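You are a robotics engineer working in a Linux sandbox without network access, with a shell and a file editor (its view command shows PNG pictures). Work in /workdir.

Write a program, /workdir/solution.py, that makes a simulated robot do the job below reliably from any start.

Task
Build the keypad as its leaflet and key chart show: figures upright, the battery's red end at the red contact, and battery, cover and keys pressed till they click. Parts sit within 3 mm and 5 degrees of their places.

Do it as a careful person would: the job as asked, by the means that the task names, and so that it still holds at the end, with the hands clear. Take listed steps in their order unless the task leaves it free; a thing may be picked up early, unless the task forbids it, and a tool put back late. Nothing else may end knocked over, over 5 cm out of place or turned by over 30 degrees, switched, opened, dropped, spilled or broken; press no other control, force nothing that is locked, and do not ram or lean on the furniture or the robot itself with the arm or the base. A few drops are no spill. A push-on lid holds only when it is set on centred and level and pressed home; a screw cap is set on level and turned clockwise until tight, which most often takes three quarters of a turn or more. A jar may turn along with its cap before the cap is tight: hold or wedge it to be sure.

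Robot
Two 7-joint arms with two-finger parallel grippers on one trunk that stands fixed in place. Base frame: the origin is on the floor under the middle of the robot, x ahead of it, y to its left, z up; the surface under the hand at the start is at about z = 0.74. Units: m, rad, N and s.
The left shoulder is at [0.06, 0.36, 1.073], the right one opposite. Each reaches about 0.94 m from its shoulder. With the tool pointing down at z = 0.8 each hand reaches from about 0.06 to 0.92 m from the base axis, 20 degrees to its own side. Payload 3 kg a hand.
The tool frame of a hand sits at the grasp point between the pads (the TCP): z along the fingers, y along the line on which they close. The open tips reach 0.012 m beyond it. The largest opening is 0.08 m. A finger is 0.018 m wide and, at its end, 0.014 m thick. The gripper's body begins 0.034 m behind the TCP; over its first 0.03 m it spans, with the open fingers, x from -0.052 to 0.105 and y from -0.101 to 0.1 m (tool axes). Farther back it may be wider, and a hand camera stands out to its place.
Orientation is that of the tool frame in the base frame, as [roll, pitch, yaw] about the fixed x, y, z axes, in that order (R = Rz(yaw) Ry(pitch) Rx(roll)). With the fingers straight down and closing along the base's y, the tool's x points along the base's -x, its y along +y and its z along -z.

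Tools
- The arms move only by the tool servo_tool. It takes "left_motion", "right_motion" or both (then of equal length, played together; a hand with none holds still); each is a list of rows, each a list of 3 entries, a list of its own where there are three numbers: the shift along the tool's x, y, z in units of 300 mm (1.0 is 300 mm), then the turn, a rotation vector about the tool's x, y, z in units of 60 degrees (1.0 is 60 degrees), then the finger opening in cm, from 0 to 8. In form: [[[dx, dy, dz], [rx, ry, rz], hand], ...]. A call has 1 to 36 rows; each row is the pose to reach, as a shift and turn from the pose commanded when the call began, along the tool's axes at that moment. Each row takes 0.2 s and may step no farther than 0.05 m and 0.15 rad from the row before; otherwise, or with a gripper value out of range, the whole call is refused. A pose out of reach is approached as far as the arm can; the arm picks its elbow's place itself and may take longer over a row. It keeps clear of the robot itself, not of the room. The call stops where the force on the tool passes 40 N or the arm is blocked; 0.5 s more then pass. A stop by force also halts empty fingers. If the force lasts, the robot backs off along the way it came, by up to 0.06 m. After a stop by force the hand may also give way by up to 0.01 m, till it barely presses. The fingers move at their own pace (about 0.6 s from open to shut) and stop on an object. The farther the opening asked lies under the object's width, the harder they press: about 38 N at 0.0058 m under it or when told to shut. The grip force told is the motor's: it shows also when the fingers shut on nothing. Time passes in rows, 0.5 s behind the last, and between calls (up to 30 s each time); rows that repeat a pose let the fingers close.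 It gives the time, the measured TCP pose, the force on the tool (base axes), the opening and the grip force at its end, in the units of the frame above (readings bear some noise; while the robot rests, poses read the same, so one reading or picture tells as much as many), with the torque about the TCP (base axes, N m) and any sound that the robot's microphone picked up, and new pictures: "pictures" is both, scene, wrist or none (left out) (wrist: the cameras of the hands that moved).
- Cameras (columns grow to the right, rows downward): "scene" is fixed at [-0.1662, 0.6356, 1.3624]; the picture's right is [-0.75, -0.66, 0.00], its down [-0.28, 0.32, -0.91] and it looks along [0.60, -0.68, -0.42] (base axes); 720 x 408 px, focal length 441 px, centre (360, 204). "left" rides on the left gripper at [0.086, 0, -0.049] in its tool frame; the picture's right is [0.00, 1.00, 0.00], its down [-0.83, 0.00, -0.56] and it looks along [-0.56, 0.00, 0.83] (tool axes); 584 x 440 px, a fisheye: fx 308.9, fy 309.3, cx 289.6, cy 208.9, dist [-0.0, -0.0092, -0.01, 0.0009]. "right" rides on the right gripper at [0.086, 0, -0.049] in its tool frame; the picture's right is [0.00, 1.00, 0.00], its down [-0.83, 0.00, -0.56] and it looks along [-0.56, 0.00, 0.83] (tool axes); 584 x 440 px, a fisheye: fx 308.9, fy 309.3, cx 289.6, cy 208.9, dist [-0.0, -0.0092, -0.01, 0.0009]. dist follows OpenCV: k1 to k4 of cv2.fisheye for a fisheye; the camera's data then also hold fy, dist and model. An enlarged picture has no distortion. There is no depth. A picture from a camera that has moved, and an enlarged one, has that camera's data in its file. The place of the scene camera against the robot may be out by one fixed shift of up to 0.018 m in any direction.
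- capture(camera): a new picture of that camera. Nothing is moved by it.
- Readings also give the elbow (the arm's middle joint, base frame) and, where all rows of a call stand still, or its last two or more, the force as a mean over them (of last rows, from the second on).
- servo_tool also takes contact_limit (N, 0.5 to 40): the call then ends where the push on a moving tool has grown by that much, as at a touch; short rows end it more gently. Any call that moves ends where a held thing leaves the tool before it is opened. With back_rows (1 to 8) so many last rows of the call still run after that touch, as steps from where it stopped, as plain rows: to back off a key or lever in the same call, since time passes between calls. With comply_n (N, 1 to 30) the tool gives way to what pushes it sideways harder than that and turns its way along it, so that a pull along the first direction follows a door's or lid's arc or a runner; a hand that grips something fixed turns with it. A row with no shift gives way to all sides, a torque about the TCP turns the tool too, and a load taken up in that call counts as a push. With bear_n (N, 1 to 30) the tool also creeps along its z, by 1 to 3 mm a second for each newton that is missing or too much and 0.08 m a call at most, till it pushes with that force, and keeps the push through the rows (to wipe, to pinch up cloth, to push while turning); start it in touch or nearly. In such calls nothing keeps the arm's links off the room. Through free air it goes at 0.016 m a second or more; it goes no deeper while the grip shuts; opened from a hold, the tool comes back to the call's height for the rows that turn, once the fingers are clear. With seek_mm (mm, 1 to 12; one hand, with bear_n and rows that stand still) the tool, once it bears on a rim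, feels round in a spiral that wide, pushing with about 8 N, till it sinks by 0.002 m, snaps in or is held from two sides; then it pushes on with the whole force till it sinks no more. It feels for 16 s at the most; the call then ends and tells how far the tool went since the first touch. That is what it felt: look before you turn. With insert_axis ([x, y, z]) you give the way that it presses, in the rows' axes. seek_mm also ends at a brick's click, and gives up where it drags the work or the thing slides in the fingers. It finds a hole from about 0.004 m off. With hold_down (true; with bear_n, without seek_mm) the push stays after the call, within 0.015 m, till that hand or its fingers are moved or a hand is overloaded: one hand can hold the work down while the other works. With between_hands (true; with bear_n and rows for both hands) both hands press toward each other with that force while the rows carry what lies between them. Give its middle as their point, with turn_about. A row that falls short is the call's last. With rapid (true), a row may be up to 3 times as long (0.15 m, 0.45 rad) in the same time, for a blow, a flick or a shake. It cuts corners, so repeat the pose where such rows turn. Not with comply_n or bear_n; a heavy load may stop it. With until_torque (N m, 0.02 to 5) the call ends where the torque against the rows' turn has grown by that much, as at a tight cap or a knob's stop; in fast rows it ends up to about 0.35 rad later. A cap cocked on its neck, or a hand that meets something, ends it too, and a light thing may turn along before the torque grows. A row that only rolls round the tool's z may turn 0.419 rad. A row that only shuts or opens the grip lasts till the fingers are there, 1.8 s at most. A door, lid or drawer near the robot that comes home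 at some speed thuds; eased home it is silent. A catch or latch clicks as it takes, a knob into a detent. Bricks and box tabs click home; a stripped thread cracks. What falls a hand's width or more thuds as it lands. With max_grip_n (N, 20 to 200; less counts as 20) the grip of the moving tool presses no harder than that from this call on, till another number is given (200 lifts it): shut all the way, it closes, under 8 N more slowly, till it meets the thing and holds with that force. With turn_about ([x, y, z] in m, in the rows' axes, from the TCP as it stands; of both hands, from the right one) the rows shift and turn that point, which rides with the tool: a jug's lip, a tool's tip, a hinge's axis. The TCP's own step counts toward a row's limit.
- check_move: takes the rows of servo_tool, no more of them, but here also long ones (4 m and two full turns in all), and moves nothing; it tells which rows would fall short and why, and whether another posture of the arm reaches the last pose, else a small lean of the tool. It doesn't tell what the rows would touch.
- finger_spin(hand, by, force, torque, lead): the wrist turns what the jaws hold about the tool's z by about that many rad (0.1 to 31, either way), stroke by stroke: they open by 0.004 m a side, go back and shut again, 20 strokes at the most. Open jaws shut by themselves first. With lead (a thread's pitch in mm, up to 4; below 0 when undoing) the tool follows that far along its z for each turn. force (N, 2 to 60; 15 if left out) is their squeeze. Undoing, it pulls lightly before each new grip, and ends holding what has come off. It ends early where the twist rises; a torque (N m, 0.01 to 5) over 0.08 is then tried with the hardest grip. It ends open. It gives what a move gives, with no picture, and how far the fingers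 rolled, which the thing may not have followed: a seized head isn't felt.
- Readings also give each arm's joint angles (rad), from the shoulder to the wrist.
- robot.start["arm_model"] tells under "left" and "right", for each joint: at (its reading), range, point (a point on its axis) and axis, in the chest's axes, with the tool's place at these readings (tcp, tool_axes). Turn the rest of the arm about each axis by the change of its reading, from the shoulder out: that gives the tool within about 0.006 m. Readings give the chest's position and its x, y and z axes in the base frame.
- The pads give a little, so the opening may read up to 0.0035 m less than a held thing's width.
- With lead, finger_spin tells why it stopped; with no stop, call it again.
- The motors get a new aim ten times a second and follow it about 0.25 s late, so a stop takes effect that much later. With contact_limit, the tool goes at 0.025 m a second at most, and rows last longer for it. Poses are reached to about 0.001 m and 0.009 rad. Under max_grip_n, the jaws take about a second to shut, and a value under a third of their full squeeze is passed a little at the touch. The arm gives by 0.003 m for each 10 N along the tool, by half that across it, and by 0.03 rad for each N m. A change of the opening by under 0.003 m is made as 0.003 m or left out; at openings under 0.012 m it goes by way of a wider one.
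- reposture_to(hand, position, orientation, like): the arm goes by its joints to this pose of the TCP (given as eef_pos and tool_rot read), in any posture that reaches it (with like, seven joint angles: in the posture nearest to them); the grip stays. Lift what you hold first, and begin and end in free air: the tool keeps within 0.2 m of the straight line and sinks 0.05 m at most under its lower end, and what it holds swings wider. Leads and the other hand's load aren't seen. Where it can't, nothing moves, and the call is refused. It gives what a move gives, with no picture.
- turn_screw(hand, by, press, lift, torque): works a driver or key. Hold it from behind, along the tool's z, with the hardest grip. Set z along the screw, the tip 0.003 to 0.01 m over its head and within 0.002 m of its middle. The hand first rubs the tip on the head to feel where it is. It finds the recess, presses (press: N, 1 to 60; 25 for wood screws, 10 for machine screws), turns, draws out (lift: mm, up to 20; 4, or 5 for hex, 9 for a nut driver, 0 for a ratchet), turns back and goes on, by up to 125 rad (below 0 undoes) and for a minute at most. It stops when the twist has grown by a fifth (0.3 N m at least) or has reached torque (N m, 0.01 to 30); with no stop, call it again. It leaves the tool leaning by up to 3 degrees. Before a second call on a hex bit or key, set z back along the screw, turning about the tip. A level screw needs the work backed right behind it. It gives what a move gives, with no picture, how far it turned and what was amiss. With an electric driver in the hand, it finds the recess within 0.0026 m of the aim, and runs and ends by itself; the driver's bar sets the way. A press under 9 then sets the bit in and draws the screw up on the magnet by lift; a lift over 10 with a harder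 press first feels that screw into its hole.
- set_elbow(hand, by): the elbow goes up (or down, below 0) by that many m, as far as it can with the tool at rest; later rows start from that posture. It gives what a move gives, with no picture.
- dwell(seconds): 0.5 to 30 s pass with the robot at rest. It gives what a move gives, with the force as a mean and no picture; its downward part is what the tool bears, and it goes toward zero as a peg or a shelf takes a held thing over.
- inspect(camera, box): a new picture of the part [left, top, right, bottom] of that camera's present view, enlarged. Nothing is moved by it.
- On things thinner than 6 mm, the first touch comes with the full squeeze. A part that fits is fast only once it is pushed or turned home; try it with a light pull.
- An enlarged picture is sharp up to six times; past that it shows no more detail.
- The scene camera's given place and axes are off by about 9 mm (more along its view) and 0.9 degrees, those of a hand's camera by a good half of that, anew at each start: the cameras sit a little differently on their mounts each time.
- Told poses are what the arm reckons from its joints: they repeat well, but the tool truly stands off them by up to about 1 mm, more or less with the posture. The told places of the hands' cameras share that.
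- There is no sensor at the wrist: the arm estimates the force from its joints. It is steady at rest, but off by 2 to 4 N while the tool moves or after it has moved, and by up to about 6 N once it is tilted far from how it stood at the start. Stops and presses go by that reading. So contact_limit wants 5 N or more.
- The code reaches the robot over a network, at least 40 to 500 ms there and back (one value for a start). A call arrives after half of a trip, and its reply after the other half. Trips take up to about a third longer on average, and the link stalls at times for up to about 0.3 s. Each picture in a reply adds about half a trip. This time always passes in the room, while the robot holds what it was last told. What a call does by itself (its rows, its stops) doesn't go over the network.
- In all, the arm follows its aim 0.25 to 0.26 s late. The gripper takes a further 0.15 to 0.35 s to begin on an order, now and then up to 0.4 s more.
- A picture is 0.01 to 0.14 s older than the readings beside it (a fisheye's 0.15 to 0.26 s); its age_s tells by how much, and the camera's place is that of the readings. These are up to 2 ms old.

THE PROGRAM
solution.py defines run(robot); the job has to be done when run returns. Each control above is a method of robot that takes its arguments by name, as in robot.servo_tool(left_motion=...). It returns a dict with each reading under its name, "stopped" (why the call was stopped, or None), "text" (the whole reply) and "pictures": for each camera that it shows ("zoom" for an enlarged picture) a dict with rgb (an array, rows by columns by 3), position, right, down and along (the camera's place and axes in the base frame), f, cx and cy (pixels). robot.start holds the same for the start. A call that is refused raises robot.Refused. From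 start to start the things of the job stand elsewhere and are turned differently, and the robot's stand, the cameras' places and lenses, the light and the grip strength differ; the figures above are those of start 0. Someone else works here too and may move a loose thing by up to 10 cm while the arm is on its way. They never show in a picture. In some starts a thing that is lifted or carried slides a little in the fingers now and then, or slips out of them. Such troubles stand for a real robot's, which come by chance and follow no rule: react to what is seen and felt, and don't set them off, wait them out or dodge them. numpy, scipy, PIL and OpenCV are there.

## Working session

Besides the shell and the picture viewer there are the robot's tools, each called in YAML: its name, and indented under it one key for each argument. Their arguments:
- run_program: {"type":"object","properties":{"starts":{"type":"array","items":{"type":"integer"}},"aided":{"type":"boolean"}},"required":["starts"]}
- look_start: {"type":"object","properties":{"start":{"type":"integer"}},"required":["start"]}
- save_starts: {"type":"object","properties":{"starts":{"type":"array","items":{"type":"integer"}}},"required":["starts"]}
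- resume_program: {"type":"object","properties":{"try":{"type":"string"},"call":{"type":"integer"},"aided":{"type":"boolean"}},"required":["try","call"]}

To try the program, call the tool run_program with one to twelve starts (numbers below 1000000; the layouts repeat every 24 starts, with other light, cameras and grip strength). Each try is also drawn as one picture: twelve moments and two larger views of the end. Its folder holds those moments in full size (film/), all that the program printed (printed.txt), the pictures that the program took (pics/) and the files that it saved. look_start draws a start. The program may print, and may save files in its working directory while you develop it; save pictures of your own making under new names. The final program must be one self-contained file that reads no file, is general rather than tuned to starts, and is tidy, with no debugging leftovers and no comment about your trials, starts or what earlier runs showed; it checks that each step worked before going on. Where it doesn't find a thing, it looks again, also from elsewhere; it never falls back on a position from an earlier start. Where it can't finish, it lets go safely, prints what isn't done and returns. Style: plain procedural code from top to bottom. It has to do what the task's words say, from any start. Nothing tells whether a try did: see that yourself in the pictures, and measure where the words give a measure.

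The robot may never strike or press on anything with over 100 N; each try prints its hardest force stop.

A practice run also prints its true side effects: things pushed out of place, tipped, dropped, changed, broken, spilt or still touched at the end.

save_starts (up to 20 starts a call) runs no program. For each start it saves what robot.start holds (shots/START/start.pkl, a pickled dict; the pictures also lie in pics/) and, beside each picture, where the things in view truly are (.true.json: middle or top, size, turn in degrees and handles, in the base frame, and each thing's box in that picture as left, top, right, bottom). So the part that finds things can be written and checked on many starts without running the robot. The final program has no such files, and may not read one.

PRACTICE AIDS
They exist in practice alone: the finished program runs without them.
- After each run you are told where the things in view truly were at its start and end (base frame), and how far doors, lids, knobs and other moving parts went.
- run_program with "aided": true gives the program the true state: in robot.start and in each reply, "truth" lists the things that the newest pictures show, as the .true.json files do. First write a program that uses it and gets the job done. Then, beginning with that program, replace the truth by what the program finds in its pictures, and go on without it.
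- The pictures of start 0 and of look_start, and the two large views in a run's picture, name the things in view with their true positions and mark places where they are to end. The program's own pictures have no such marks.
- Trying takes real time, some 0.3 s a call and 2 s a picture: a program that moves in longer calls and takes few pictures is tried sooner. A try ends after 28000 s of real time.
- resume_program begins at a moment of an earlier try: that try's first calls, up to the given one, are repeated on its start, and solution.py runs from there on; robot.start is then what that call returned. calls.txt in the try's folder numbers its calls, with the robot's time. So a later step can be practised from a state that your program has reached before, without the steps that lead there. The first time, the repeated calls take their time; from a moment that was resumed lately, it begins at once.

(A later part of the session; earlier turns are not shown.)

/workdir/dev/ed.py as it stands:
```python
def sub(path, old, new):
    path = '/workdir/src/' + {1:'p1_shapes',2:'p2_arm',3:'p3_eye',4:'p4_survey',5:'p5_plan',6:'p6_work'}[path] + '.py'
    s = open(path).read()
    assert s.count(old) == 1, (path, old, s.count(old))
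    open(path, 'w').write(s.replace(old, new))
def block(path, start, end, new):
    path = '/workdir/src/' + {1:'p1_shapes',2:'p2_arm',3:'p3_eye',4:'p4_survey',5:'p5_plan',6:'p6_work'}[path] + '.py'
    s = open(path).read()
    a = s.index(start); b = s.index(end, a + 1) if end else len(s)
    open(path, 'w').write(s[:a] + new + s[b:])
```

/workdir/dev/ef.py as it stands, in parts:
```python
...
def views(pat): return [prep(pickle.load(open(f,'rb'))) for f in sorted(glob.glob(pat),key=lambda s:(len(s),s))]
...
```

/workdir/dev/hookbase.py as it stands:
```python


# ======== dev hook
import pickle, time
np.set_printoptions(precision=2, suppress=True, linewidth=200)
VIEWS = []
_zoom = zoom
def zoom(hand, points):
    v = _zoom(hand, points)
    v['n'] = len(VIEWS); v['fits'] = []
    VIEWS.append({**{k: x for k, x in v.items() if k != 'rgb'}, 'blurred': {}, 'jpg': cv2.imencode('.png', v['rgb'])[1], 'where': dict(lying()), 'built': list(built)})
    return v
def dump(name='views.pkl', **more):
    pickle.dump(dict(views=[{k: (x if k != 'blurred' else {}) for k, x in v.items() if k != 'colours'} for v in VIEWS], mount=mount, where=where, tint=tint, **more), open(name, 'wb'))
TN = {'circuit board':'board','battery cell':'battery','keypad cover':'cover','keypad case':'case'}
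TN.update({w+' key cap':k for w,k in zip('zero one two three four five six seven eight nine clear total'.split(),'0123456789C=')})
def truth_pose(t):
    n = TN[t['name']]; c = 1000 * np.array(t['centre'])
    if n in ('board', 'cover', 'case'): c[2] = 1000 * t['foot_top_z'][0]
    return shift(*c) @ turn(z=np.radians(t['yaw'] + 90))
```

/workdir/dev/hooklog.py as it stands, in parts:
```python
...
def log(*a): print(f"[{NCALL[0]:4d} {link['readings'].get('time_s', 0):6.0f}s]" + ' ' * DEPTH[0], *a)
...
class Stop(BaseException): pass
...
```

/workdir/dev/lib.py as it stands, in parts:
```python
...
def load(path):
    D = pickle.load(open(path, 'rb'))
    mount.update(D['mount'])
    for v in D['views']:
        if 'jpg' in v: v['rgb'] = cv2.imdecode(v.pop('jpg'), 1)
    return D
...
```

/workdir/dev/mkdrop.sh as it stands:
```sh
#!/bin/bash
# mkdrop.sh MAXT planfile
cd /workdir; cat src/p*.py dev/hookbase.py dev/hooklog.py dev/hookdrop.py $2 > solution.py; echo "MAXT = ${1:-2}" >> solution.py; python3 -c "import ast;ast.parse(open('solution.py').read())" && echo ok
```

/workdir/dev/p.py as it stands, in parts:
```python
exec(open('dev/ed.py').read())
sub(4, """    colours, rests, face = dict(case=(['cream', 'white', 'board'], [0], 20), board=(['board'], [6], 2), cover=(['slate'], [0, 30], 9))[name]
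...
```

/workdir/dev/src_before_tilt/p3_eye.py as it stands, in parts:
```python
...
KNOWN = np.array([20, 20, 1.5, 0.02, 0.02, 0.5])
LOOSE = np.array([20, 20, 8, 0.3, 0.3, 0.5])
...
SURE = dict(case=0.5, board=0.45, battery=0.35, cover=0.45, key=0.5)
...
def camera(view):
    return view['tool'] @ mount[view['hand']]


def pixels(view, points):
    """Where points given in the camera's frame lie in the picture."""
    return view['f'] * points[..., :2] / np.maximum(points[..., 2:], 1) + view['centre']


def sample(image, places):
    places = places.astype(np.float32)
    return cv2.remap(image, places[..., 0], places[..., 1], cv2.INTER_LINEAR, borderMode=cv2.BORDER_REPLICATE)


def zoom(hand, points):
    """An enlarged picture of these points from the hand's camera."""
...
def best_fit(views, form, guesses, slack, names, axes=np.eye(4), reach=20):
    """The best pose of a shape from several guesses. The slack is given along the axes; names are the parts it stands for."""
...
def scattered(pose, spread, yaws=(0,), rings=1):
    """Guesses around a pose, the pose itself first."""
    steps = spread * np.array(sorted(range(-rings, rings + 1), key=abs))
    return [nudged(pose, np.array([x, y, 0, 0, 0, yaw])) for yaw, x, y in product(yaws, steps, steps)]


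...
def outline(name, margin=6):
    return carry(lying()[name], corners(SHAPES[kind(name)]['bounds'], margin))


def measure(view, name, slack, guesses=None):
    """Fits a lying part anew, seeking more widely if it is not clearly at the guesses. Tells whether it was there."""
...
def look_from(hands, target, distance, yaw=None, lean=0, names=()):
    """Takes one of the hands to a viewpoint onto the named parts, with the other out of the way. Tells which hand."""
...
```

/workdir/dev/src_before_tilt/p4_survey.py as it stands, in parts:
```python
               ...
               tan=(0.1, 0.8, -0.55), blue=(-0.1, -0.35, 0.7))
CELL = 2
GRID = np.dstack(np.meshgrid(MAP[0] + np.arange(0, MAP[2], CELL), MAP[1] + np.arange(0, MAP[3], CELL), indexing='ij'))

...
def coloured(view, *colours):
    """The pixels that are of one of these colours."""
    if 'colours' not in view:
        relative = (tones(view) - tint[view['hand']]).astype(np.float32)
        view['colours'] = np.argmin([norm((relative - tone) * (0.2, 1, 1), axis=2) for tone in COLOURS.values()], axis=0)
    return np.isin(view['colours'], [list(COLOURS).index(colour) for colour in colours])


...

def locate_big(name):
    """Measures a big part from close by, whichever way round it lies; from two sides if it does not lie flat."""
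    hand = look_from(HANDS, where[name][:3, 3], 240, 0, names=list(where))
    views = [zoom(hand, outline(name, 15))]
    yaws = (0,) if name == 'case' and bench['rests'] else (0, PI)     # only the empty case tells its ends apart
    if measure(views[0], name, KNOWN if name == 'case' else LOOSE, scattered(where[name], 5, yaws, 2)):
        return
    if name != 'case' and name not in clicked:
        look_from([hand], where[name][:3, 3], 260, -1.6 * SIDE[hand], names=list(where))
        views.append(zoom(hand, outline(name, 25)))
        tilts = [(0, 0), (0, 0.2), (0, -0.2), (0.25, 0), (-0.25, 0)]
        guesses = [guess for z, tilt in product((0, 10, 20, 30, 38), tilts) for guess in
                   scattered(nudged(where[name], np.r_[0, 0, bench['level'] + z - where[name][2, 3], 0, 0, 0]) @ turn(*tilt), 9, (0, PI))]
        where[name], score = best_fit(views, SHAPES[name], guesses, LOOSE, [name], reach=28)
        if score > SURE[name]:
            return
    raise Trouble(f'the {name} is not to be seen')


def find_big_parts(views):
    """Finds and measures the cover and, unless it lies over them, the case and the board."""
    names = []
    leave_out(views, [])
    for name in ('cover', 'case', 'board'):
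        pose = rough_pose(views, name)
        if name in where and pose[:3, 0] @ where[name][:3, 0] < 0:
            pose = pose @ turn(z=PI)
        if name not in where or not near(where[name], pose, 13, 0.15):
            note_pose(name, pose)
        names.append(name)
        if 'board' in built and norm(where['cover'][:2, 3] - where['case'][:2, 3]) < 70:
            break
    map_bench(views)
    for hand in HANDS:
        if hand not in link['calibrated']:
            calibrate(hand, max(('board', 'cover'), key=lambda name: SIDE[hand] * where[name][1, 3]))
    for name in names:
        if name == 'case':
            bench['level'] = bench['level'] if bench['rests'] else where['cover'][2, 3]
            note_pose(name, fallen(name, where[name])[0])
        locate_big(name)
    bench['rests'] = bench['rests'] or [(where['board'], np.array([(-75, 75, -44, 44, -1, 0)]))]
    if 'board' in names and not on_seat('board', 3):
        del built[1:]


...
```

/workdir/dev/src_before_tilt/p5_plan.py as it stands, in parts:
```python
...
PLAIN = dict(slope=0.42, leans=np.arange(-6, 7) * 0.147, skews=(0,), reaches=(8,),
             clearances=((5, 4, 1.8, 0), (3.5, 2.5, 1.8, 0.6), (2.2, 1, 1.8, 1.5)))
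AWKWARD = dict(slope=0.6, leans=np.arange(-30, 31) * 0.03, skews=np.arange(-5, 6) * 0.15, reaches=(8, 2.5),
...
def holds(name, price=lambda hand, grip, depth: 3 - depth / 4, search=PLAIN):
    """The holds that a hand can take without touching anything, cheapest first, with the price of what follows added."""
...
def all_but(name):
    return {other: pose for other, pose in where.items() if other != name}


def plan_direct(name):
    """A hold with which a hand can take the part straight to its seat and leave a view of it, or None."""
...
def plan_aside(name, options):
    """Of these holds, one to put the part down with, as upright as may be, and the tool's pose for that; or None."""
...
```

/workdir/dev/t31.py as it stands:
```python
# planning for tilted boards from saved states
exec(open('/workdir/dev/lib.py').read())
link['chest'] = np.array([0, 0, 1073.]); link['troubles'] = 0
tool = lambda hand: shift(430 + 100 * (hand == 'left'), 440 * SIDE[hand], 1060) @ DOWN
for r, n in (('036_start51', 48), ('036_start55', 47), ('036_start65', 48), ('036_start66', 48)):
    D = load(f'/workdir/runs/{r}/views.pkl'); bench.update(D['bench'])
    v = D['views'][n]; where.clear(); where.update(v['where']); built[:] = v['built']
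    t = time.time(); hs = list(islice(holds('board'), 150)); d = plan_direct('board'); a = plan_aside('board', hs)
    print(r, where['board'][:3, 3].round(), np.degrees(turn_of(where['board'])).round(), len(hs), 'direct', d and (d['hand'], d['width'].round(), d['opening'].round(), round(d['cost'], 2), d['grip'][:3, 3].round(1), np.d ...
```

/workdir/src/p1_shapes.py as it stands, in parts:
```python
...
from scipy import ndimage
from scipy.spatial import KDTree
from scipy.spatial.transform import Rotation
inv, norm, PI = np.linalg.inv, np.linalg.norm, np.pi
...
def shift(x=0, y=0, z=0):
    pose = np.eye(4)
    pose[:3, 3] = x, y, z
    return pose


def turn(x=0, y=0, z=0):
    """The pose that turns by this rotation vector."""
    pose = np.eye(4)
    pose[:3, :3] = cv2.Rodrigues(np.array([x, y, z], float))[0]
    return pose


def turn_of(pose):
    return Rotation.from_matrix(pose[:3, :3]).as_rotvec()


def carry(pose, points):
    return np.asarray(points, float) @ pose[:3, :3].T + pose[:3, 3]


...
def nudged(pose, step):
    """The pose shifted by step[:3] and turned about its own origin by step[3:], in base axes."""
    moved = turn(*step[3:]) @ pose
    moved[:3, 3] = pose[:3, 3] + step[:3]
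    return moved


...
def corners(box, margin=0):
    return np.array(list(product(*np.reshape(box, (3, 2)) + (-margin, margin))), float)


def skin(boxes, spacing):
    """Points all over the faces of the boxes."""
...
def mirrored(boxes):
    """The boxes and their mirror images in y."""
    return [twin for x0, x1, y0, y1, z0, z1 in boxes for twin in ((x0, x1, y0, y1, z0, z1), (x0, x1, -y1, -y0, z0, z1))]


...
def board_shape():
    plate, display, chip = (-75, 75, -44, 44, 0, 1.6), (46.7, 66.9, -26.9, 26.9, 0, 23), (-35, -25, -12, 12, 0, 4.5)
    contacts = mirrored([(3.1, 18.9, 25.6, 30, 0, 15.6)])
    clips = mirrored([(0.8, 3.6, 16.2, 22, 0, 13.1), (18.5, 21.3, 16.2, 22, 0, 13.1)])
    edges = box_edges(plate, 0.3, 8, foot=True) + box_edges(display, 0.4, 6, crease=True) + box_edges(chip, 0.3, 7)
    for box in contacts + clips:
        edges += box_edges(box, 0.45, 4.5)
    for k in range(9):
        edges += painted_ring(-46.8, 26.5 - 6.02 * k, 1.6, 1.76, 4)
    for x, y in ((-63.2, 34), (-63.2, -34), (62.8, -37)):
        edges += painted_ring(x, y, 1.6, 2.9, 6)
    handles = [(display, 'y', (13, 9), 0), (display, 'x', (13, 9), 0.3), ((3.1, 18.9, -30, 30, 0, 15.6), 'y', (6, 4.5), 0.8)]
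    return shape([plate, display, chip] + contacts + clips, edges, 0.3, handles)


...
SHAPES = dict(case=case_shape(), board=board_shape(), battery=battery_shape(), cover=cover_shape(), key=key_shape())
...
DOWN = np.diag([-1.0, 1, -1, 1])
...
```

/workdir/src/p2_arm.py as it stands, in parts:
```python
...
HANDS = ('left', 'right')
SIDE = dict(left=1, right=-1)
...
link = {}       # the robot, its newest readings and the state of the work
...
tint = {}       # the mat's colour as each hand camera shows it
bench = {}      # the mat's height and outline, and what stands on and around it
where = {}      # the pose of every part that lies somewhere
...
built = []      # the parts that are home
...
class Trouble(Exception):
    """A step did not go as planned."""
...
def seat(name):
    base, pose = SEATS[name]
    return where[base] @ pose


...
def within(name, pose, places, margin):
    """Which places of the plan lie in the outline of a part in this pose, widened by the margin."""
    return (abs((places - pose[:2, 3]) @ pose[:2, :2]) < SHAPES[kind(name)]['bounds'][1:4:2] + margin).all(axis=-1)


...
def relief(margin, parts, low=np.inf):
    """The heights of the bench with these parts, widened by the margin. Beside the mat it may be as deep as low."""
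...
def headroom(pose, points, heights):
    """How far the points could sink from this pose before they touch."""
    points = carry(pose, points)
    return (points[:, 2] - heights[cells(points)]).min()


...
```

```bash
cd /workdir; python3 - <<'EOF'
exec(open('dev/ed.py').read())
sub(1, """    handles = [(display, 'y', (13, 9), 0), (display, 'x', (13, 9), 0.3), ((3.1, 18.9, -30, 30, 0, 15.6), 'y', (6, 4.5), 0.8)]
""", """    handles = [(display, 'y', (13, 9), 0), (display, 'x', (13, 9), 0.3), ((3.1, 18.9, -30, 30, 0, 15.6), 'y', (6, 4.5), 0.8)]
    handles += [(pair, 'x', (8, 6), 2) for pair in mirrored([(0.8, 21.3, 16.2, 22, 0, 13.1)])]
""")
sub(5, "clearances=((5, 4, 1.8, 0), (3.5, 2.5, 1.8, 0.6), (2.2, 1, 1.8, 1.5)))", "clearances=((5, 4, 1.8, 0), (3.5, 2.5, 1.8, 0.6), (2.2, 1, 1.8, 1.5), (8, 2.5, 1.8, 2)))")
EOF
python3 dev/t31.py
cat > dev/t33.py <<'EOF'
# synthetic leaning poses of board and cover
exec(open('/workdir/dev/lib.py').read())
from scipy.optimize import minimize
link['chest'] = np.array([0, 0, 1073.]); link['troubles'] = 0
tool = lambda hand: shift(430 + 100 * (hand == 'left'), 440 * SIDE[hand], 1060) @ DOWN
D = load('/workdir/runs/036_start49/views.pkl'); bench.update(D['bench']); W = D['views'][35]['where']
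rng = np.random.default_rng(int(sys.argv[2])); name = sys.argv[1]
where.update(W); built[:] = ['case']
if name == 'cover':
    for n in ('board', 'battery'): where[n] = seat(n); built.append(n)
H = relief(0, all_but(name)); pts = skin(SHAPES[name]['boxes'][[0, 2] if name == 'cover' else [0]], 2.5); com = np.array([10, 0, 5.])
def rest(x, y, yaw):
    def pose(t):
        P = shift(x, y, 900) @ turn(z=yaw) @ turn(*t) @ shift(*-com); return shift(z=-headroom(P, pts, H)) @ P
    t = np.zeros(2); f = lambda t: carry(pose(t), com)[2]
    for k in range(600):
        u = t + rng.normal(size=2) * rng.choice([0.004, 0.03])
        if f(u) < f(t): t = u
    return pose(t)
for k in range(int(sys.argv[3])):
    c = where['case'][:2, 3]; s = rng.choice([0.1, 0.5, 1])
    d = rng.uniform(-1, 1, 2) * (100, 100) * s
    where[name] = rest(*c + d + (10, 0), rng.normal() * 0.25 * s)
    t = time.time(); hs = list(islice(holds(name), 150)); dd = plan_direct(name); a = plan_aside(name, hs)
    print(d.round(), round(where[name][2, 3]), np.degrees(turn_of(where[name])).round(), len(hs), 'direct', dd and (dd['hand'], float(dd['width'].round()), float(dd['opening'].round()), float(round(dd['cost'], 2))), 'aside', a is not None, round(time.time() - t, 1), flush=True)
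EOF
python3 dev/t33.py board 0 30 > dev/o1.txt & python3 dev/t33.py cover 0 30 > dev/o2.txt; wait; cat dev/o1.txt; echo; cat dev/o2.txt
```

```text
036_start51 [771. 125. 773.] [-34.   0.  -1.] 108 direct ('left', np.float64(21.0), np.float64(28.0), np.float64(3.12), array([ 11.1, -25.1,  18.9]), array([-123., -123.,   -9.])) aside True 1.1
036_start55 [745.  58. 768.] [-6.  4. -0.] 62 direct ('left', np.float64(21.0), np.float64(28.0), np.float64(2.72), array([ 11. , -20.2,  17.4]), array([-124., -124.,   -7.])) aside True 1.0
036_start65 [784. 149. 766.] [-21.   2.   0.] 90 direct ('left', np.float64(21.0), np.float64(28.0), np.float64(2.96), array([11.1, 15.7, 19.2]), array([-125., -125.,   -4.])) aside True 1.1
036_start66 [766. 137. 769.] [-27.  -0.  -0.] 150 direct ('left', np.float64(20.0), np.float64(27.0), np.float64(2.89), array([11.1, 14.2, 18.7]), array([-122., -122.,  -11.])) aside True 1.3
[-46. -92.] 772 [23. -4.  1.] 133 direct ('left', 21.0, 28.0, 3.06) aside True 1.5
[-99. -84.] 771 [26.  0. -6.] 143 direct ('left', 20.0, 28.0, 2.96) aside True 1.4
[ 1. -8.] 774 [-17.   0.  -2.] 79 direct ('left', 21.0, 28.0, 2.9) aside True 1.1
[-70. -75.] 776 [19. -6. 35.] 111 direct ('left', 54.0, 70.0, 2.99) aside True 1.4
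[15. 48.] 786 [0. 0. 2.] 150 direct ('left', 54.0, 64.0, 0.45) aside True 1.4
[-46.  15.] 786 [0. 0. 3.] 150 direct ('left', 54.0, 61.0, 0.9) aside True 1.4
[-1. -9.] 774 [-18.   0.  -1.] 113 direct ('left', 21.0, 28.0, 2.75) aside True 1.3
[-0. -3.] 773 [-16.   0.  -2.] 85 direct ('left', 21.0, 28.0, 2.75) aside True 1.1
[ 91. -77.] 775 [27.  2. -9.] 0 direct None aside False 0.3
[ 70. -36.] 786 [ 0.  0. 10.] 72 direct ('left', 54.0, 61.0, 2.58) aside True 0.9
[-100.   24.] 783 [ -2. -14.  20.] 150 direct ('left', 54.0, 61.0, 1.76) aside True 1.5
[-78.  70.] 780 [-21.   0.  -1.] 150 direct ('left', 20.0, 28.0, 2.98) aside True 1.5
[-43.  64.] 782 [-24.   0.  -2.] 150 direct ('left', 21.0, 28.0, 3.05) aside True 1.5
[-5. 10.] 774 [18. -0. -1.] 121 direct ('left', 21.0, 28.0, 2.75) aside True 1.4
[-16.  18.] 786 [0. 0. 4.] 150 direct ('left', 54.0, 61.0, 0.9) aside True 1.5
[-23.  14.] 786 [0. 0. 0.] 150 direct ('left', 54.0, 64.0, 0.3) aside True 1.4
[20. 10.] 786 [ 0.  0. 11.] 150 direct ('left', 54.0, 61.0, 0.9) aside True 1.4
[  1. -10.] 774 [-18.  -0.   2.] 85 direct ('left', 20.0, 28.0, 2.9) aside True 1.1
[-17.  16.] 786 [0. 0. 8.] 150 direct ('left', 54.0, 61.0, 0.9) aside True 1.4
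[ 11. -47.] 786 [  0.   0. -16.] 150 direct ('left', 54.0, 61.0, 1.0) aside True 1.5
[6. 6.] 774 [17.  0. -0.] 73 direct ('left', 20.0, 28.0, 2.75) aside True 1.0
[-0. -1.] 761 [ 0.  0. -2.] 87 direct ('left', 54.0, 58.0, 1.95) aside True 1.1
[ 91. -92.] 773 [18.  1. -1.] 0 direct None aside False 0.3
[-19.  -6.] 785 [-9.  6.  4.] 34 direct ('left', 20.0, 28.0, 3.13) aside True 0.8
[-46. -14.] 786 [ 0.  0. -4.] 150 direct ('left', 54.0, 61.0, 0.89) aside True 1.4
[-14. -37.] 786 [  0.   0. -11.] 150 direct ('left', 54.0, 61.0, 0.9) aside True 1.2
[33. 39.] 786 [-0.  0.  6.] 150 direct ('left', 54.0, 61.0, 0.97) aside True 1.2
[90. 24.] 784 [ -5.  21. -24.] 8 direct None aside True 0.5
[-45.  38.] 786 [0. 0. 6.] 150 direct ('left', 54.0, 61.0, 0.9) aside True 1.2
[-43.  18.] 786 [0. 0. 1.] 150 direct ('left', 54.0, 64.0, 0.3) aside True 1.1

[-46. -92.] 769 [24. -0.  1.] 92 direct ('left', 39.0, 46.0, 1.48) aside True 1.5
[-99. -84.] 771 [26. -0. -6.] 115 direct ('left', 39.0, 46.0, 1.5) aside True 1.5
[ 1. -8.] 786 [ 0.  0. -2.] 150 direct ('left', 62.0, 72.0, 0.48) aside True 1.6
[-70. -75.] 777 [18. -6. 35.] 82 direct ('left', 62.0, 78.0, 2.76) aside True 1.5
[15. 48.] 786 [0. 0. 2.] 150 direct ('left', 62.0, 72.0, 0.09) aside True 1.6
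[-46.  15.] 786 [0. 0. 3.] 150 direct ('left', 62.0, 72.0, 0.33) aside True 1.6
[-1. -9.] 786 [-1.  1. -1.] 150 direct ('left', 62.0, 72.0, 0.14) aside True 1.6
[-0. -3.] 786 [ 0.  0. -2.] 150 direct ('left', 62.0, 72.0, 0.09) aside True 1.6
[ 91. -77.] 775 [26.  2. -9.] 0 direct None aside False 0.3
[ 70. -36.] 786 [ 0.  0. 10.] 150 direct ('left', 62.0, 69.0, 1.01) aside True 1.7
[-100.   24.] 783 [ -2. -13.  20.] 150 direct ('left', 62.0, 69.0, 0.99) aside True 1.9
[-78.  70.] 780 [-20.   0.  -1.] 146 direct ('left', 39.0, 46.0, 1.47) aside True 1.9
[-43.  64.] 782 [-22.   0.  -2.] 132 direct ('left', 39.0, 46.0, 1.47) aside True 1.7
[-5. 10.] 786 [ 1.  1. -1.] 150 direct ('left', 62.0, 72.0, 0.34) aside True 1.7
[-16.  18.] 786 [0. 0. 4.] 150 direct ('left', 62.0, 72.0, 0.09) aside True 1.6
[-23.  14.] 786 [0. 0. 0.] 150 direct ('left', 62.0, 72.0, 0.09) aside True 1.7
[20. 10.] 786 [ 0.  0. 11.] 150 direct ('left', 62.0, 72.0, 0.48) aside True 1.6
[  1. -10.] 786 [0. 0. 2.] 150 direct ('left', 62.0, 72.0, 0.48) aside True 1.6
[-17.  16.] 786 [0. 0. 8.] 150 direct ('left', 62.0, 69.0, 0.69) aside True 1.4
[ 11. -47.] 786 [  0.   0. -16.] 150 direct ('left', 62.0, 69.0, 0.69) aside True 1.4
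[6. 6.] 786 [ 0.  0. -0.] 150 direct ('left', 62.0, 72.0, 0.09) aside True 1.3
[-0. -1.] 786 [ 0.  0. -2.] 150 direct ('left', 62.0, 72.0, 0.48) aside True 1.4
[ 91. -92.] 769 [23.  1. -1.] 0 direct None aside False 0.4
[-19.  -6.] 786 [-0.  0.  4.] 150 direct ('left', 62.0, 72.0, 0.09) aside True 1.4
[-46. -14.] 786 [-0.  0. -4.] 150 direct ('left', 62.0, 72.0, 0.48) aside True 1.4
[-14. -37.] 786 [  0.   0. -11.] 150 direct ('left', 62.0, 72.0, 0.33) aside True 1.4
[33. 39.] 786 [-0.  0.  6.] 150 direct ('left', 62.0, 69.0, 0.69) aside True 1.4
[90. 24.] 784 [ -4.  21. -24.] 6 direct ('left', 62.0, 78.0, 8.13) aside True 0.5
[-45.  38.] 786 [0. 0. 6.] 150 direct ('left', 62.0, 72.0, 0.09) aside True 1.5
[-43.  18.] 786 [0. 0. 1.] 150 direct ('left', 62.0, 72.0, 0.33) aside True 1.5
```

```bash
cd /workdir; python3 - <<'EOF'
exec(open('dev/ed.py').read())
block(4, "def locate_big(", "def find_big_parts(", '''def leaning_pose(views, name):
    """The pose, near the rough one, in which the board's or the cover's plate best fills out its colour in the views."""
    plate, start = SHAPES[name]['boxes'][0], nudged(where[name], np.r_[0, 0, bench['level'] + 20 - where[name][2, 3], 0, 0, 0])
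    inner, rim = (skin([plate + (-grow, grow, -grow, grow, 0, 0)], 12) for grow in (-4, 4))
    inner, rim = inner[inner[:, 2] == plate[5]], rim[(abs(rim) > plate[1::2]).any(axis=1)]
    points, weights = np.vstack([inner, rim]), np.r_[np.ones(len(inner)) / len(inner), -np.ones(len(rim)) / len(rim)]
    masks = [cv2.GaussianBlur(np.float32(coloured(view, PLATES[name])), (0, 0), 4) for view in views]

    def misfit(step):
        seen = [pixels(view, carry(inv(camera(view)) @ nudged(start, step), points[None])) for view in views]
        return -sum(sample(mask, places)[0] @ weights for mask, places in zip(masks, seen))

    limits = np.array([35, 35, 22, 0.9, 0.9, 0.35])
    return nudged(start, differential_evolution(misfit, np.c_[-limits, limits], maxiter=80, seed=0, polish=False).x)


def locate_big(name):
    """Measures a big part from close by, whichever way round it lies; from three sides if it does not lie flat."""
    hand = look_from(HANDS, where[name][:3, 3], 240, 0, names=list(where))
    views = [zoom(hand, outline(name, 15))]
    yaws = (0,) if name == 'case' and bench['rests'] else (0, PI)     # only the empty case tells its ends apart
    if measure(views[0], name, KNOWN if name == 'case' else LOOSE, scattered(where[name], 5, yaws, 2)):
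        return
    if name != 'case' and name not in clicked:
        for yaw in (-1.6, 1.2):
            look_from([hand], where[name][:3, 3], 270, yaw * SIDE[hand], names=list(where))
            views.append(zoom(hand, outline(name, 30)))
        pose = leaning_pose(views, name)
        guesses = [guess for yaw in yaws for guess in scattered(pose @ turn(z=yaw), 4)]
        where[name], score = best_fit(views, SHAPES[name], guesses, LOOSE, [name])
        if score > SURE[name]:
            return
    raise Trouble(f'the {name} is not to be seen')


''')
sub(4, "CELL = 2\n", "PLATES = dict(board='board', cover='slate')\nCELL = 2\n")
sub(1, "from scipy.spatial import KDTree", "from scipy.optimize import differential_evolution\nfrom scipy.spatial import KDTree")
EOF
cat > dev/t34.py <<'EOF'
exec(open('/workdir/dev/lib.py').read())
import re
np.set_printoptions(precision=1, suppress=True, linewidth=200)
for r in sys.argv[1:]:
    run = glob.glob(f'/workdir/runs/{r}*')[0]; D = load(run + '/views.pkl'); bench.update(D['bench']); tint.update(D['tint'])
    for l in open(run + '/log.txt'):
        m = re.search(r'(?:locate_big \((board|cover)\).*>|the (board|cover) is not to be seen )sc \[([^\]]*)\] v(\d+)', l)
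        if not m or len(m.group(3).split(',')) != 3: continue
        name = m.group(1) or m.group(2); n = int(m.group(4)); views = D['views'][n - 1:n + 1]
        where.clear(); where.update(views[-1]['where']); built[:] = views[-1]['built']
        t = time.time(); pose = leaning_pose(views, name); t1 = time.time() - t
        guesses = [guess for yaw in (0, PI) for guess in scattered(pose @ turn(z=yaw), 4)]
        P, score = best_fit(views, SHAPES[name], guesses, LOOSE, [name])
        print(r, n, 'rough', where[name][:3, 3], 'de', pose[:3, 3], np.degrees(turn_of(pose)), 'fit', P[:3, 3], np.degrees(turn_of(P)), round(score, 2), 'was', m.group(3)[-4:], round(t1, 1), flush=True)
EOF
python3 dev/t34.py 036_start51 036_start55 036_start60 > dev/o1.txt & python3 dev/t34.py 036_start65 036_start66 036_start49 036_start58 036_start68 > dev/o2.txt; wait; cat dev/o1.txt dev/o2.txt
```

```text
036_start51 47 rough [769.  123.  755.1] de [769.1 124.8 773.3] [-32.7  -0.9  -0.5] fit [770.5 125.  773. ] [-33.9   0.4  -0.9] 0.58 was 0.59 0.5
036_start51 59 rough [765. 119. 755.] de [766.5 124.5 770.3] [-30.4   4.8   0. ] fit [770.6 125.3 772.7] [-34.    0.1  -0.9] 0.5 was  0.2 0.5
036_start51 71 rough [773.5 118.2 748.7] de [769.5 124.9 772.7] [-31.9  -1.2  -0.9] fit [770.6 125.2 773.1] [-33.7   0.3  -0.9] 0.63 was 0.63 0.5
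036_start51 83 rough [769. 123. 755.] de [768.8 125.2 772.6] [-32.5  -1.4  -1. ] fit [770.5 125.5 773.1] [-33.7   0.2  -0.9] 0.61 was 0.61 0.4
036_start51 95 rough [769. 119. 755.] de [768.6 124.8 772.8] [-32.8  -1.3  -1.2] fit [770.5 125.2 772.7] [-33.6   0.2  -0.8] 0.49 was  0.5 0.5
036_start51 107 rough [769. 119. 755.] de [769.1 124.9 773.3] [-32.3  -1.5  -0.7] fit [770.5 125.4 773.3] [-33.7   0.5  -0.9] 0.57 was 0.56 0.5
036_start51 119 rough [769.  123.  755.1] de [769.5 124.6 772.9] [-31.9  -0.9  -1.3] fit [770.5 124.9 772.5] [-33.7   0.2  -0.9] 0.56 was 0.56 0.4
036_start51 131 rough [765.  119.  755.1] de [767.1 124.5 770. ] [-31.2   4.7   0.7] fit [770.7 125.3 772.6] [-33.9   0.1  -1. ] 0.5 was 0.18 0.5
036_start51 143 rough [769.  119.  755.1] de [769.1 125.1 772.7] [-32.9  -1.   -1.2] fit [770.6 125.1 773.1] [-33.7   0.3  -0.9] 0.56 was 0.56 0.5
036_start51 155 rough [769.  123.  755.1] de [769.  124.5 773.3] [-31.8  -0.5  -1.1] fit [770.6 125.1 773. ] [-33.8   0.3  -0.9] 0.59 was 0.59 0.5
036_start55 62 rough [737.  59. 755.] de [742.9  56.9 769. ] [-5.2  4.6  0.1] fit [744.   57.6 768.2] [-6.7  3.8 -0. ] 0.49 was  0.5 0.5
036_start55 75 rough [737.   59.  755.1] de [742.6  57.2 770. ] [-5.3  4.9  0.4] fit [743.8  57.7 768.5] [-6.7  3.7 -0.1] 0.43 was 0.44 0.4
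036_start55 98 rough [737.   59.  755.1] de [742.8  56.7 769.8] [-4.8  4.  -0.1] fit [744.2  57.7 768.2] [-6.8  3.7 -0.1] 0.57 was 0.58 0.5
036_start55 110 rough [737.   59.  755.1] de [742.4  57.  769.7] [-6.3  3.7  0.1] fit [744.1  57.6 768.3] [-6.8  3.7 -0.1] 0.57 was 0.57 0.5
036_start55 134 rough [737.   59.  755.1] de [742.5  56.9 769.2] [-6.4  4.5 -0.4] fit [744.2  57.6 768.1] [-6.6  3.8 -0.1] 0.55 was 0.55 0.4
036_start60 47 rough [761.   59.  755.1] de [760.1  65.6 773.8] [-38.9   3.7   1.7] fit [763.4  65.6 777.5] [-40.9   0.   -0.1] 0.6 was 0.17 0.5
036_start60 59 rough [749.4  55.6 751.1] de [762.4  65.  776.1] [-39.6  -0.8   0. ] fit [763.1  65.2 777.7] [-41.1   0.1   0. ] 0.59 was 0.23 0.6
036_start60 71 rough [761.   55.  755.1] de [758.7  64.7 776. ] [-38.8   3.7   1.4] fit [763.3  65.4 777.5] [-41.   0.  -0.] 0.56 was 0.21 0.5
036_start60 83 rough [763.1  55.4 746.5] de [761.3  65.3 772.2] [-37.9   3.2   1.6] fit [763.5  65.4 777.2] [-40.9  -0.   -0. ] 0.54 was 0.18 0.6
036_start60 95 rough [754.   55.6 746.6] de [758.8  60.3 753. ] [-21.   20.3   7.3] fit [762.9  61.3 752.3] [ -27.9  -34.4 -165.8] 0.15 was  0.2 0.6
036_start60 107 rough [766.   55.1 747.5] de [759.5  64.7 775.3] [  -6.3  -58.4 -168.2] fit [763.6  65.2 777.9] [-41.    0.   -0.1] 0.51 was 0.23 0.6
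036_start60 119 rough [762.8  55.5 747.3] de [755.9  65.8 754.7] [-24.1  20.    3. ] fit [758.5  65.8 754.1] [-26.4  17.8   1.2] 0.15 was 0.22 0.6
036_start60 131 rough [763.3  56.1 746. ] de [761.3  64.9 773.2] [-37.3   3.3   1.7] fit [763.6  65.5 777.4] [-41.  -0.  -0.] 0.54 was 0.21 0.6
036_start60 143 rough [763.3  55.8 746.3] de [761.   64.9 773.3] [-38.    3.2   1.7] fit [763.4  65.3 777.6] [-41.   -0.    0.1] 0.56 was  0.2 0.6
036_start60 155 rough [764.4  55.6 747.5] de [761.5  57.4 747.1] [ -0.2 -42.4 174.5] fit [757.5  57.5 746.7] [ -0.8 -47.  173.7] 0.18 was 0.27 0.6
036_start65 47 rough [785.  147.  754.7] de [782.9 148.4 765.6] [-19.1   1.2   0.2] fit [783.8 148.6 765.8] [-20.6   1.8   0.3] 0.58 was 0.57 0.5
036_start65 97 rough [781.  147.  754.6] de [782.7 148.7 766.6] [-19.6   0.3   0.4] fit [783.6 148.7 766.2] [-20.4   1.9   0.3] 0.51 was 0.51 0.4
036_start65 148 rough [781.  147.  754.6] de [782.6 148.3 766.1] [-18.5   0.5   0.3] fit [783.3 148.4 766.4] [-20.4   1.9   0.3] 0.48 was 0.48 0.5
036_start65 198 rough [785.  147.  754.6] de [782.5 148.4 765.8] [-18.8  -0.3   0.6] fit [783.5 148.7 766.1] [-20.3   1.8   0.3] 0.51 was  0.5 0.4
036_start65 246 rough [781.  147.  754.6] de [782.1 148.7 766.6] [-20.3   1.1   0.2] fit [783.3 148.6 765.9] [-20.7   1.8   0.3] 0.59 was 0.59 0.4
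036_start65 303 rough [781.  147.  754.6] de [782.8 148.6 766.2] [-19.    0.7   0.6] fit [783.7 148.6 765.8] [-20.8   1.7   0.3] 0.57 was 0.57 0.4
036_start65 355 rough [785.  147.  754.6] de [782.  148.6 766.8] [-20.    0.    0.3] fit [783.6 148.6 766.1] [-20.4   1.8   0.4] 0.5 was  0.5 0.5
036_start65 399 rough [781.  147.  754.7] de [782.4 148.3 765.3] [-18.    0.1   0.5] fit [783.8 148.9 765.3] [-20.4   1.6   0.3] 0.52 was 0.52 0.4
036_start65 449 rough [781.  147.  754.6] de [782.6 148.3 765.9] [-18.9   0.2   0.2] fit [783.4 148.6 766. ] [-20.5   1.9   0.3] 0.56 was 0.56 0.4
036_start65 497 rough [785.  147.  754.6] de [782.2 148.8 766.3] [-18.8   0.4   0.6] fit [783.7 148.7 765.7] [-20.4   1.8   0.3] 0.47 was 0.47 0.4
036_start66 47 rough [765. 131. 755.] de [762.7 136.8 766.6] [-24.5   3.6   0.9] fit [766.  137.2 769.3] [-27.4  -0.   -0. ] 0.52 was 0.51 0.5
036_start66 90 rough [765. 131. 755.] de [763.7 136.2 769.1] [-25.    0.5   0.6] fit [766.2 136.6 769.4] [-27.3  -0.   -0.1] 0.5 was 0.49 0.5
036_start66 133 rough [765. 131. 755.] de [752.  136.4 768.6] [-25.    0.6   1.3] fit [747.4 136.9 768. ] [-27.4   0.3   0.2] 0.2 was  0.5 0.5
036_start66 185 rough [765.  131.  754.9] de [764.2 135.9 769.4] [-24.9   0.4   0.1] fit [765.7 136.7 769.2] [-27.4   0.1  -0. ] 0.41 was 0.42 0.5
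036_start66 197 rough [765.  131.  754.9] de [763.5 136.4 769.7] [-24.6   0.2   0.4] fit [766.  136.6 769.5] [-27.4   0.1  -0.1] 0.48 was 0.48 0.6
036_start66 252 rough [765. 131. 755.] de [762.  136.1 767.3] [-24.6   3.6   0.8] fit [765.8 136.6 769.5] [-27.3   0.1  -0. ] 0.41 was 0.41 0.5
036_start66 264 rough [765. 131. 755.] de [763.5 135.7 770. ] [-25.1  -0.    0.4] fit [765.9 136.6 769.5] [-27.6   0.1  -0. ] 0.45 was 0.45 0.5
036_start66 310 rough [765. 131. 755.] de [761.9 136.2 767. ] [-24.3   3.9   0.8] fit [766.  136.6 769.4] [-27.4   0.1  -0.1] 0.44 was 0.43 0.5
036_start66 322 rough [765. 131. 755.] de [764.2 135.4 769.6] [-25.4  -0.1   0.3] fit [766.  136.4 769.5] [-27.4   0.   -0.1] 0.45 was 0.45 0.5
036_start66 377 rough [765. 131. 755.] de [764.  136.  769.5] [-25.2   0.    0. ] fit [765.9 136.6 769.5] [-27.3   0.   -0. ] 0.49 was 0.47 0.5
036_start49 49 rough [805.  183.  755.4] de [770.5 175.7 789.2] [ -7.5 -50.6  13.2] fit [774.  172.6 790.5] [  70.2  -14.2 -149.9] 0.17 was 0.68 0.6
```

```bash
cd /workdir; python3 - <<'EOF'
exec(open('dev/ed.py').read())
block(4, "def leaning_pose(", "def locate_big(", '''def leaning_pose(views, name):
    """The pose, near the rough one, in which the board's or the cover's plate best fills out its colour in the views."""
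    start, plate = shift(z=bench['level'] + 20 - where[name][2, 3]) @ where[name], corners(SHAPES[name]['boxes'][0])
    gains = [np.float32(coloured(view, 'board' if name == 'board' else 'slate'))[::2, ::2] - 0.3 for view in views]

    def misfit(step):
        total = 0
        for view, gain in zip(views, gains):
            hull = cv2.convexHull(np.int32(pixels(view, carry(inv(camera(view)) @ nudged(start, step), plate)) / 2))
            total -= gain[cv2.fillConvexPoly(np.zeros(gain.shape, np.uint8), hull, 1) > 0].sum()
        return total

    limits = np.array([35, 35, 22, 0.9, 0.9, 0.35])
    return nudged(start, differential_evolution(misfit, np.c_[-limits, limits], maxiter=80, tol=0, seed=0, polish=False).x)


''')
sub(4, "PLATES = dict(board='board', cover='slate')\n", "")
sub(4, """        where[name], score = best_fit(views, SHAPES[name], guesses, LOOSE, [name])
        if score > SURE[name]:""", """        where[name], score = best_fit(views, SHAPES[name], guesses, LOOSE, [name])
        if score > 0.35:""")
EOF
python3 dev/t34.py 036_start51 036_start55 036_start60 > dev/o1.txt & python3 dev/t34.py 036_start65 036_start66 036_start49 036_start58 036_start68 > dev/o2.txt; wait; cat dev/o1.txt dev/o2.txt | sed 's/036_start//; s/rough \[[^]]*\]//'
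```

```text
51 47  de [770.8 125.5 772.6] [-35.2   1.4  -0.6] fit [770.5 125.  773. ] [-33.9   0.4  -0.9] 0.58 was 0.59 1.4
51 59  de [768.9 125.7 769.6] [-34.5   3.9  -0.2] fit [770.5 125.3 772.7] [-34.    0.1  -0.9] 0.5 was  0.2 1.4
51 71  de [771.2 125.5 771.9] [-35.1   0.8  -0.9] fit [770.6 125.2 773.1] [-33.7   0.3  -0.9] 0.63 was 0.63 1.5
51 83  de [770.5 125.6 772.7] [-34.9   1.1  -0.7] fit [770.5 125.5 773.1] [-33.7   0.2  -0.9] 0.61 was 0.61 1.5
51 95  de [770.4 125.4 772.9] [-35.    0.7  -1.1] fit [770.5 125.2 772.7] [-33.6   0.3  -0.8] 0.5 was  0.5 1.4
51 107  de [770.9 125.6 771.9] [-34.7   1.   -0.9] fit [770.5 125.4 773.3] [-33.7   0.4  -0.9] 0.57 was 0.56 1.5
51 119  de [771.  125.2 771.3] [-34.2   0.4  -1. ] fit [770.5 124.9 772.5] [-33.7   0.2  -0.9] 0.56 was 0.56 1.5
51 131  de [769.9 125.7 770.9] [-34.6   2.3  -0.6] fit [770.7 125.3 772.6] [-34.    0.1  -1. ] 0.5 was 0.18 1.4
51 143  de [771.1 125.3 771.4] [-35.    0.4  -1.1] fit [770.6 125.1 773.1] [-33.8   0.3  -0.9] 0.57 was 0.56 1.5
51 155  de [770.4 125.3 772.4] [-35.    1.6  -0.5] fit [770.6 125.1 773. ] [-33.8   0.3  -0.9] 0.59 was 0.59 1.6
55 62  de [743.8  58.3 766.1] [-8.2  7.6  0.7] fit [744.   57.6 768.2] [-6.7  3.8 -0. ] 0.5 was  0.5 1.4
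55 75  de [743.9  58.  767.4] [-8.   7.3  0.3] fit [743.8  57.7 768.4] [-6.7  3.6 -0.1] 0.44 was 0.44 1.5
55 98  de [744.2  58.2 767.1] [-7.4  7.1  0.2] fit [744.2  57.7 768.2] [-6.8  3.7 -0.1] 0.57 was 0.58 1.5
55 110  de [744.2  57.8 767. ] [-8.4  6.7  0. ] fit [744.1  57.6 768.2] [-6.8  3.7 -0.1] 0.57 was 0.57 1.5
55 134  de [744.   57.9 766.2] [-8.   7.7  0.5] fit [744.2  57.6 768.1] [-6.6  3.8 -0.1] 0.55 was 0.55 1.5
60 47  de [762.6  66.2 776.5] [-42.3   1.9   0.5] fit [763.4  65.6 777.5] [-40.9   0.   -0.1] 0.61 was 0.17 1.5
60 59  de [762.9  65.9 777. ] [-42.1   1.6   0.5] fit [763.1  65.2 777.7] [-41.1   0.1   0. ] 0.58 was 0.23 1.5
60 71  de [762.2  65.8 775.4] [-41.9   2.5   0.8] fit [763.3  65.4 777.5] [-41.   0.  -0.] 0.56 was 0.21 1.5
60 83  de [761.4  65.9 777. ] [-42.3   2.4   0.7] fit [763.6  65.4 777.2] [-40.9  -0.   -0. ] 0.53 was 0.18 1.4
60 95  de [761.4  65.6 778. ] [-42.7   2.1   0.5] fit [763.2  65.1 777.7] [-41.2   0.1   0. ] 0.53 was  0.2 1.4
60 107  de [762.9  65.4 777.7] [  -2.5  -65.5 -167.4] fit [763.6  65.2 777.9] [-41.    0.   -0.1] 0.51 was 0.23 1.5
60 119  de [762.8  66.  775.5] [-41.9   2.5   0.5] fit [763.7  65.7 777.2] [-40.9  -0.    0. ] 0.53 was 0.22 1.4
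60 131  de [761.1  66.  777.8] [-42.5   2.6   0.7] fit [763.6  65.5 777.5] [-41.   0.  -0.] 0.54 was 0.21 1.4
60 143  de [762.2  65.6 777.3] [-42.3   1.9   0.5] fit [763.4  65.3 777.6] [-41.   -0.1   0. ] 0.56 was  0.2 1.4
60 155  de [761.8  66.  776.4] [  -3.8  -64.3 -167.4] fit [763.3  65.6 777.4] [-41.1  -0.   -0.1] 0.56 was 0.27 1.5
65 47  de [784.2 148.8 765.6] [-21.6   2.   -0.1] fit [783.8 148.6 765.8] [-20.6   1.8   0.3] 0.57 was 0.57 1.5
65 97  de [784.  149.2 765.6] [-21.7   1.9   0.2] fit [783.6 148.7 766.2] [-20.4   1.9   0.3] 0.51 was 0.51 1.5
65 148  de [783.8 148.8 765.3] [-21.    2.4   0.2] fit [783.3 148.4 766.4] [-20.3   2.    0.3] 0.48 was 0.48 1.5
65 198  de [783.7 149.  765.5] [-21.1   2.9   0.3] fit [783.5 148.7 766.1] [-20.3   1.8   0.3] 0.51 was  0.5 1.5
65 246  de [783.9 148.8 765.2] [-21.    2.    0.2] fit [783.3 148.6 765.9] [-20.6   1.8   0.3] 0.59 was 0.59 1.5
65 303  de [784.5 148.7 764.7] [-21.3   1.9   0.2] fit [783.7 148.6 765.8] [-20.8   1.7   0.3] 0.57 was 0.57 1.5
65 355  de [783.5 149.1 765.8] [-22.2   2.6   0.2] fit [783.6 148.6 766.1] [-20.5   1.8   0.3] 0.49 was  0.5 1.5
65 399  de [783.8 149.2 764.6] [-21.1   2.3   0.5] fit [783.8 148.9 765.3] [-20.4   1.6   0.3] 0.52 was 0.52 1.6
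65 449  de [784.  148.9 765.3] [-21.3   2.   -0.2] fit [783.4 148.6 766. ] [-20.5   1.9   0.3] 0.56 was 0.56 1.6
65 497  de [784.1 149.1 765.6] [-21.1   1.7   0.2] fit [783.6 148.7 765.7] [-20.5   1.8   0.3] 0.47 was 0.47 1.5
66 47  de [765.9 137.6 768.6] [-28.3   1.2   0.2] fit [766.  137.2 769.3] [-27.4  -0.   -0. ] 0.53 was 0.51 1.5
66 90  de [765.9 137.4 768. ] [-28.6   1.2   0.4] fit [766.2 136.6 769.4] [-27.3   0.   -0.1] 0.49 was 0.49 1.5
66 133  de [765.9 137.4 768.2] [-28.1   1.2   0.6] fit [766.3 136.8 769. ] [-27.3  -0.    0. ] 0.51 was  0.5 1.5
66 185  de [765.6 137.6 767.9] [-29.3   1.1   0.3] fit [765.7 136.7 769.2] [-27.4   0.1  -0. ] 0.42 was 0.42 1.5
66 197  de [765.6 137.5 768.5] [-28.4   1.4   0.5] fit [766.  136.6 769.4] [-27.3   0.1  -0.1] 0.48 was 0.48 1.6
66 252  de [766.2 137.3 768.1] [-28.9   1.3   0.1] fit [765.9 136.6 769.5] [-27.3   0.2  -0. ] 0.43 was 0.41 1.6
66 264  de [766.2 137.5 768.4] [-28.9   1.    0.3] fit [765.9 136.6 769.5] [-27.5   0.1  -0. ] 0.46 was 0.45 1.4
66 310  de [766.  137.3 768. ] [-28.8   1.    0.1] fit [766.  136.6 769.4] [-27.4   0.1  -0.1] 0.45 was 0.43 1.5
66 322  de [765.9 137.  768.6] [-29.    1.   -0.2] fit [766.  136.4 769.5] [-27.4   0.   -0.1] 0.46 was 0.45 1.6
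66 377  de [765.8 137.5 768. ] [-28.9   1.1   0.1] fit [765.9 136.6 769.6] [-27.3   0.   -0. ] 0.49 was 0.47 1.5
49 49  de [799.7 173.4 783.3] [4.3 2.2 0.1] fit [798.8 173.5 785. ] [-0.   0.2  0.1] 0.68 was 0.68 1.5
```

```bash
cd /workdir; python3 - <<'EOF'
exec(open('dev/ed.py').read())
sub(4, """        if 'board' in built and norm(where['cover'][:2, 3] - where['case'][:2, 3]) < 70:
""", """        if 'board' in built and within('cover', where['cover'], carry(where['case'], SHAPES['case']['skin'])[:, :2], -8).any():
""")
EOF
cat > dev/plan3.py <<'EOF'
SEED = 2
def plan_drops(r):
    return {'board': [r.uniform(2, 120)], 'cover': [r.uniform(45, 105)]}, {}
_work_on = work_on
def work_on(name):
    if name == '8': raise Stop()
    return _work_on(name)
EOF
dev/mkdrop.sh 4 dev/plan3.py
```

```text
ok
```

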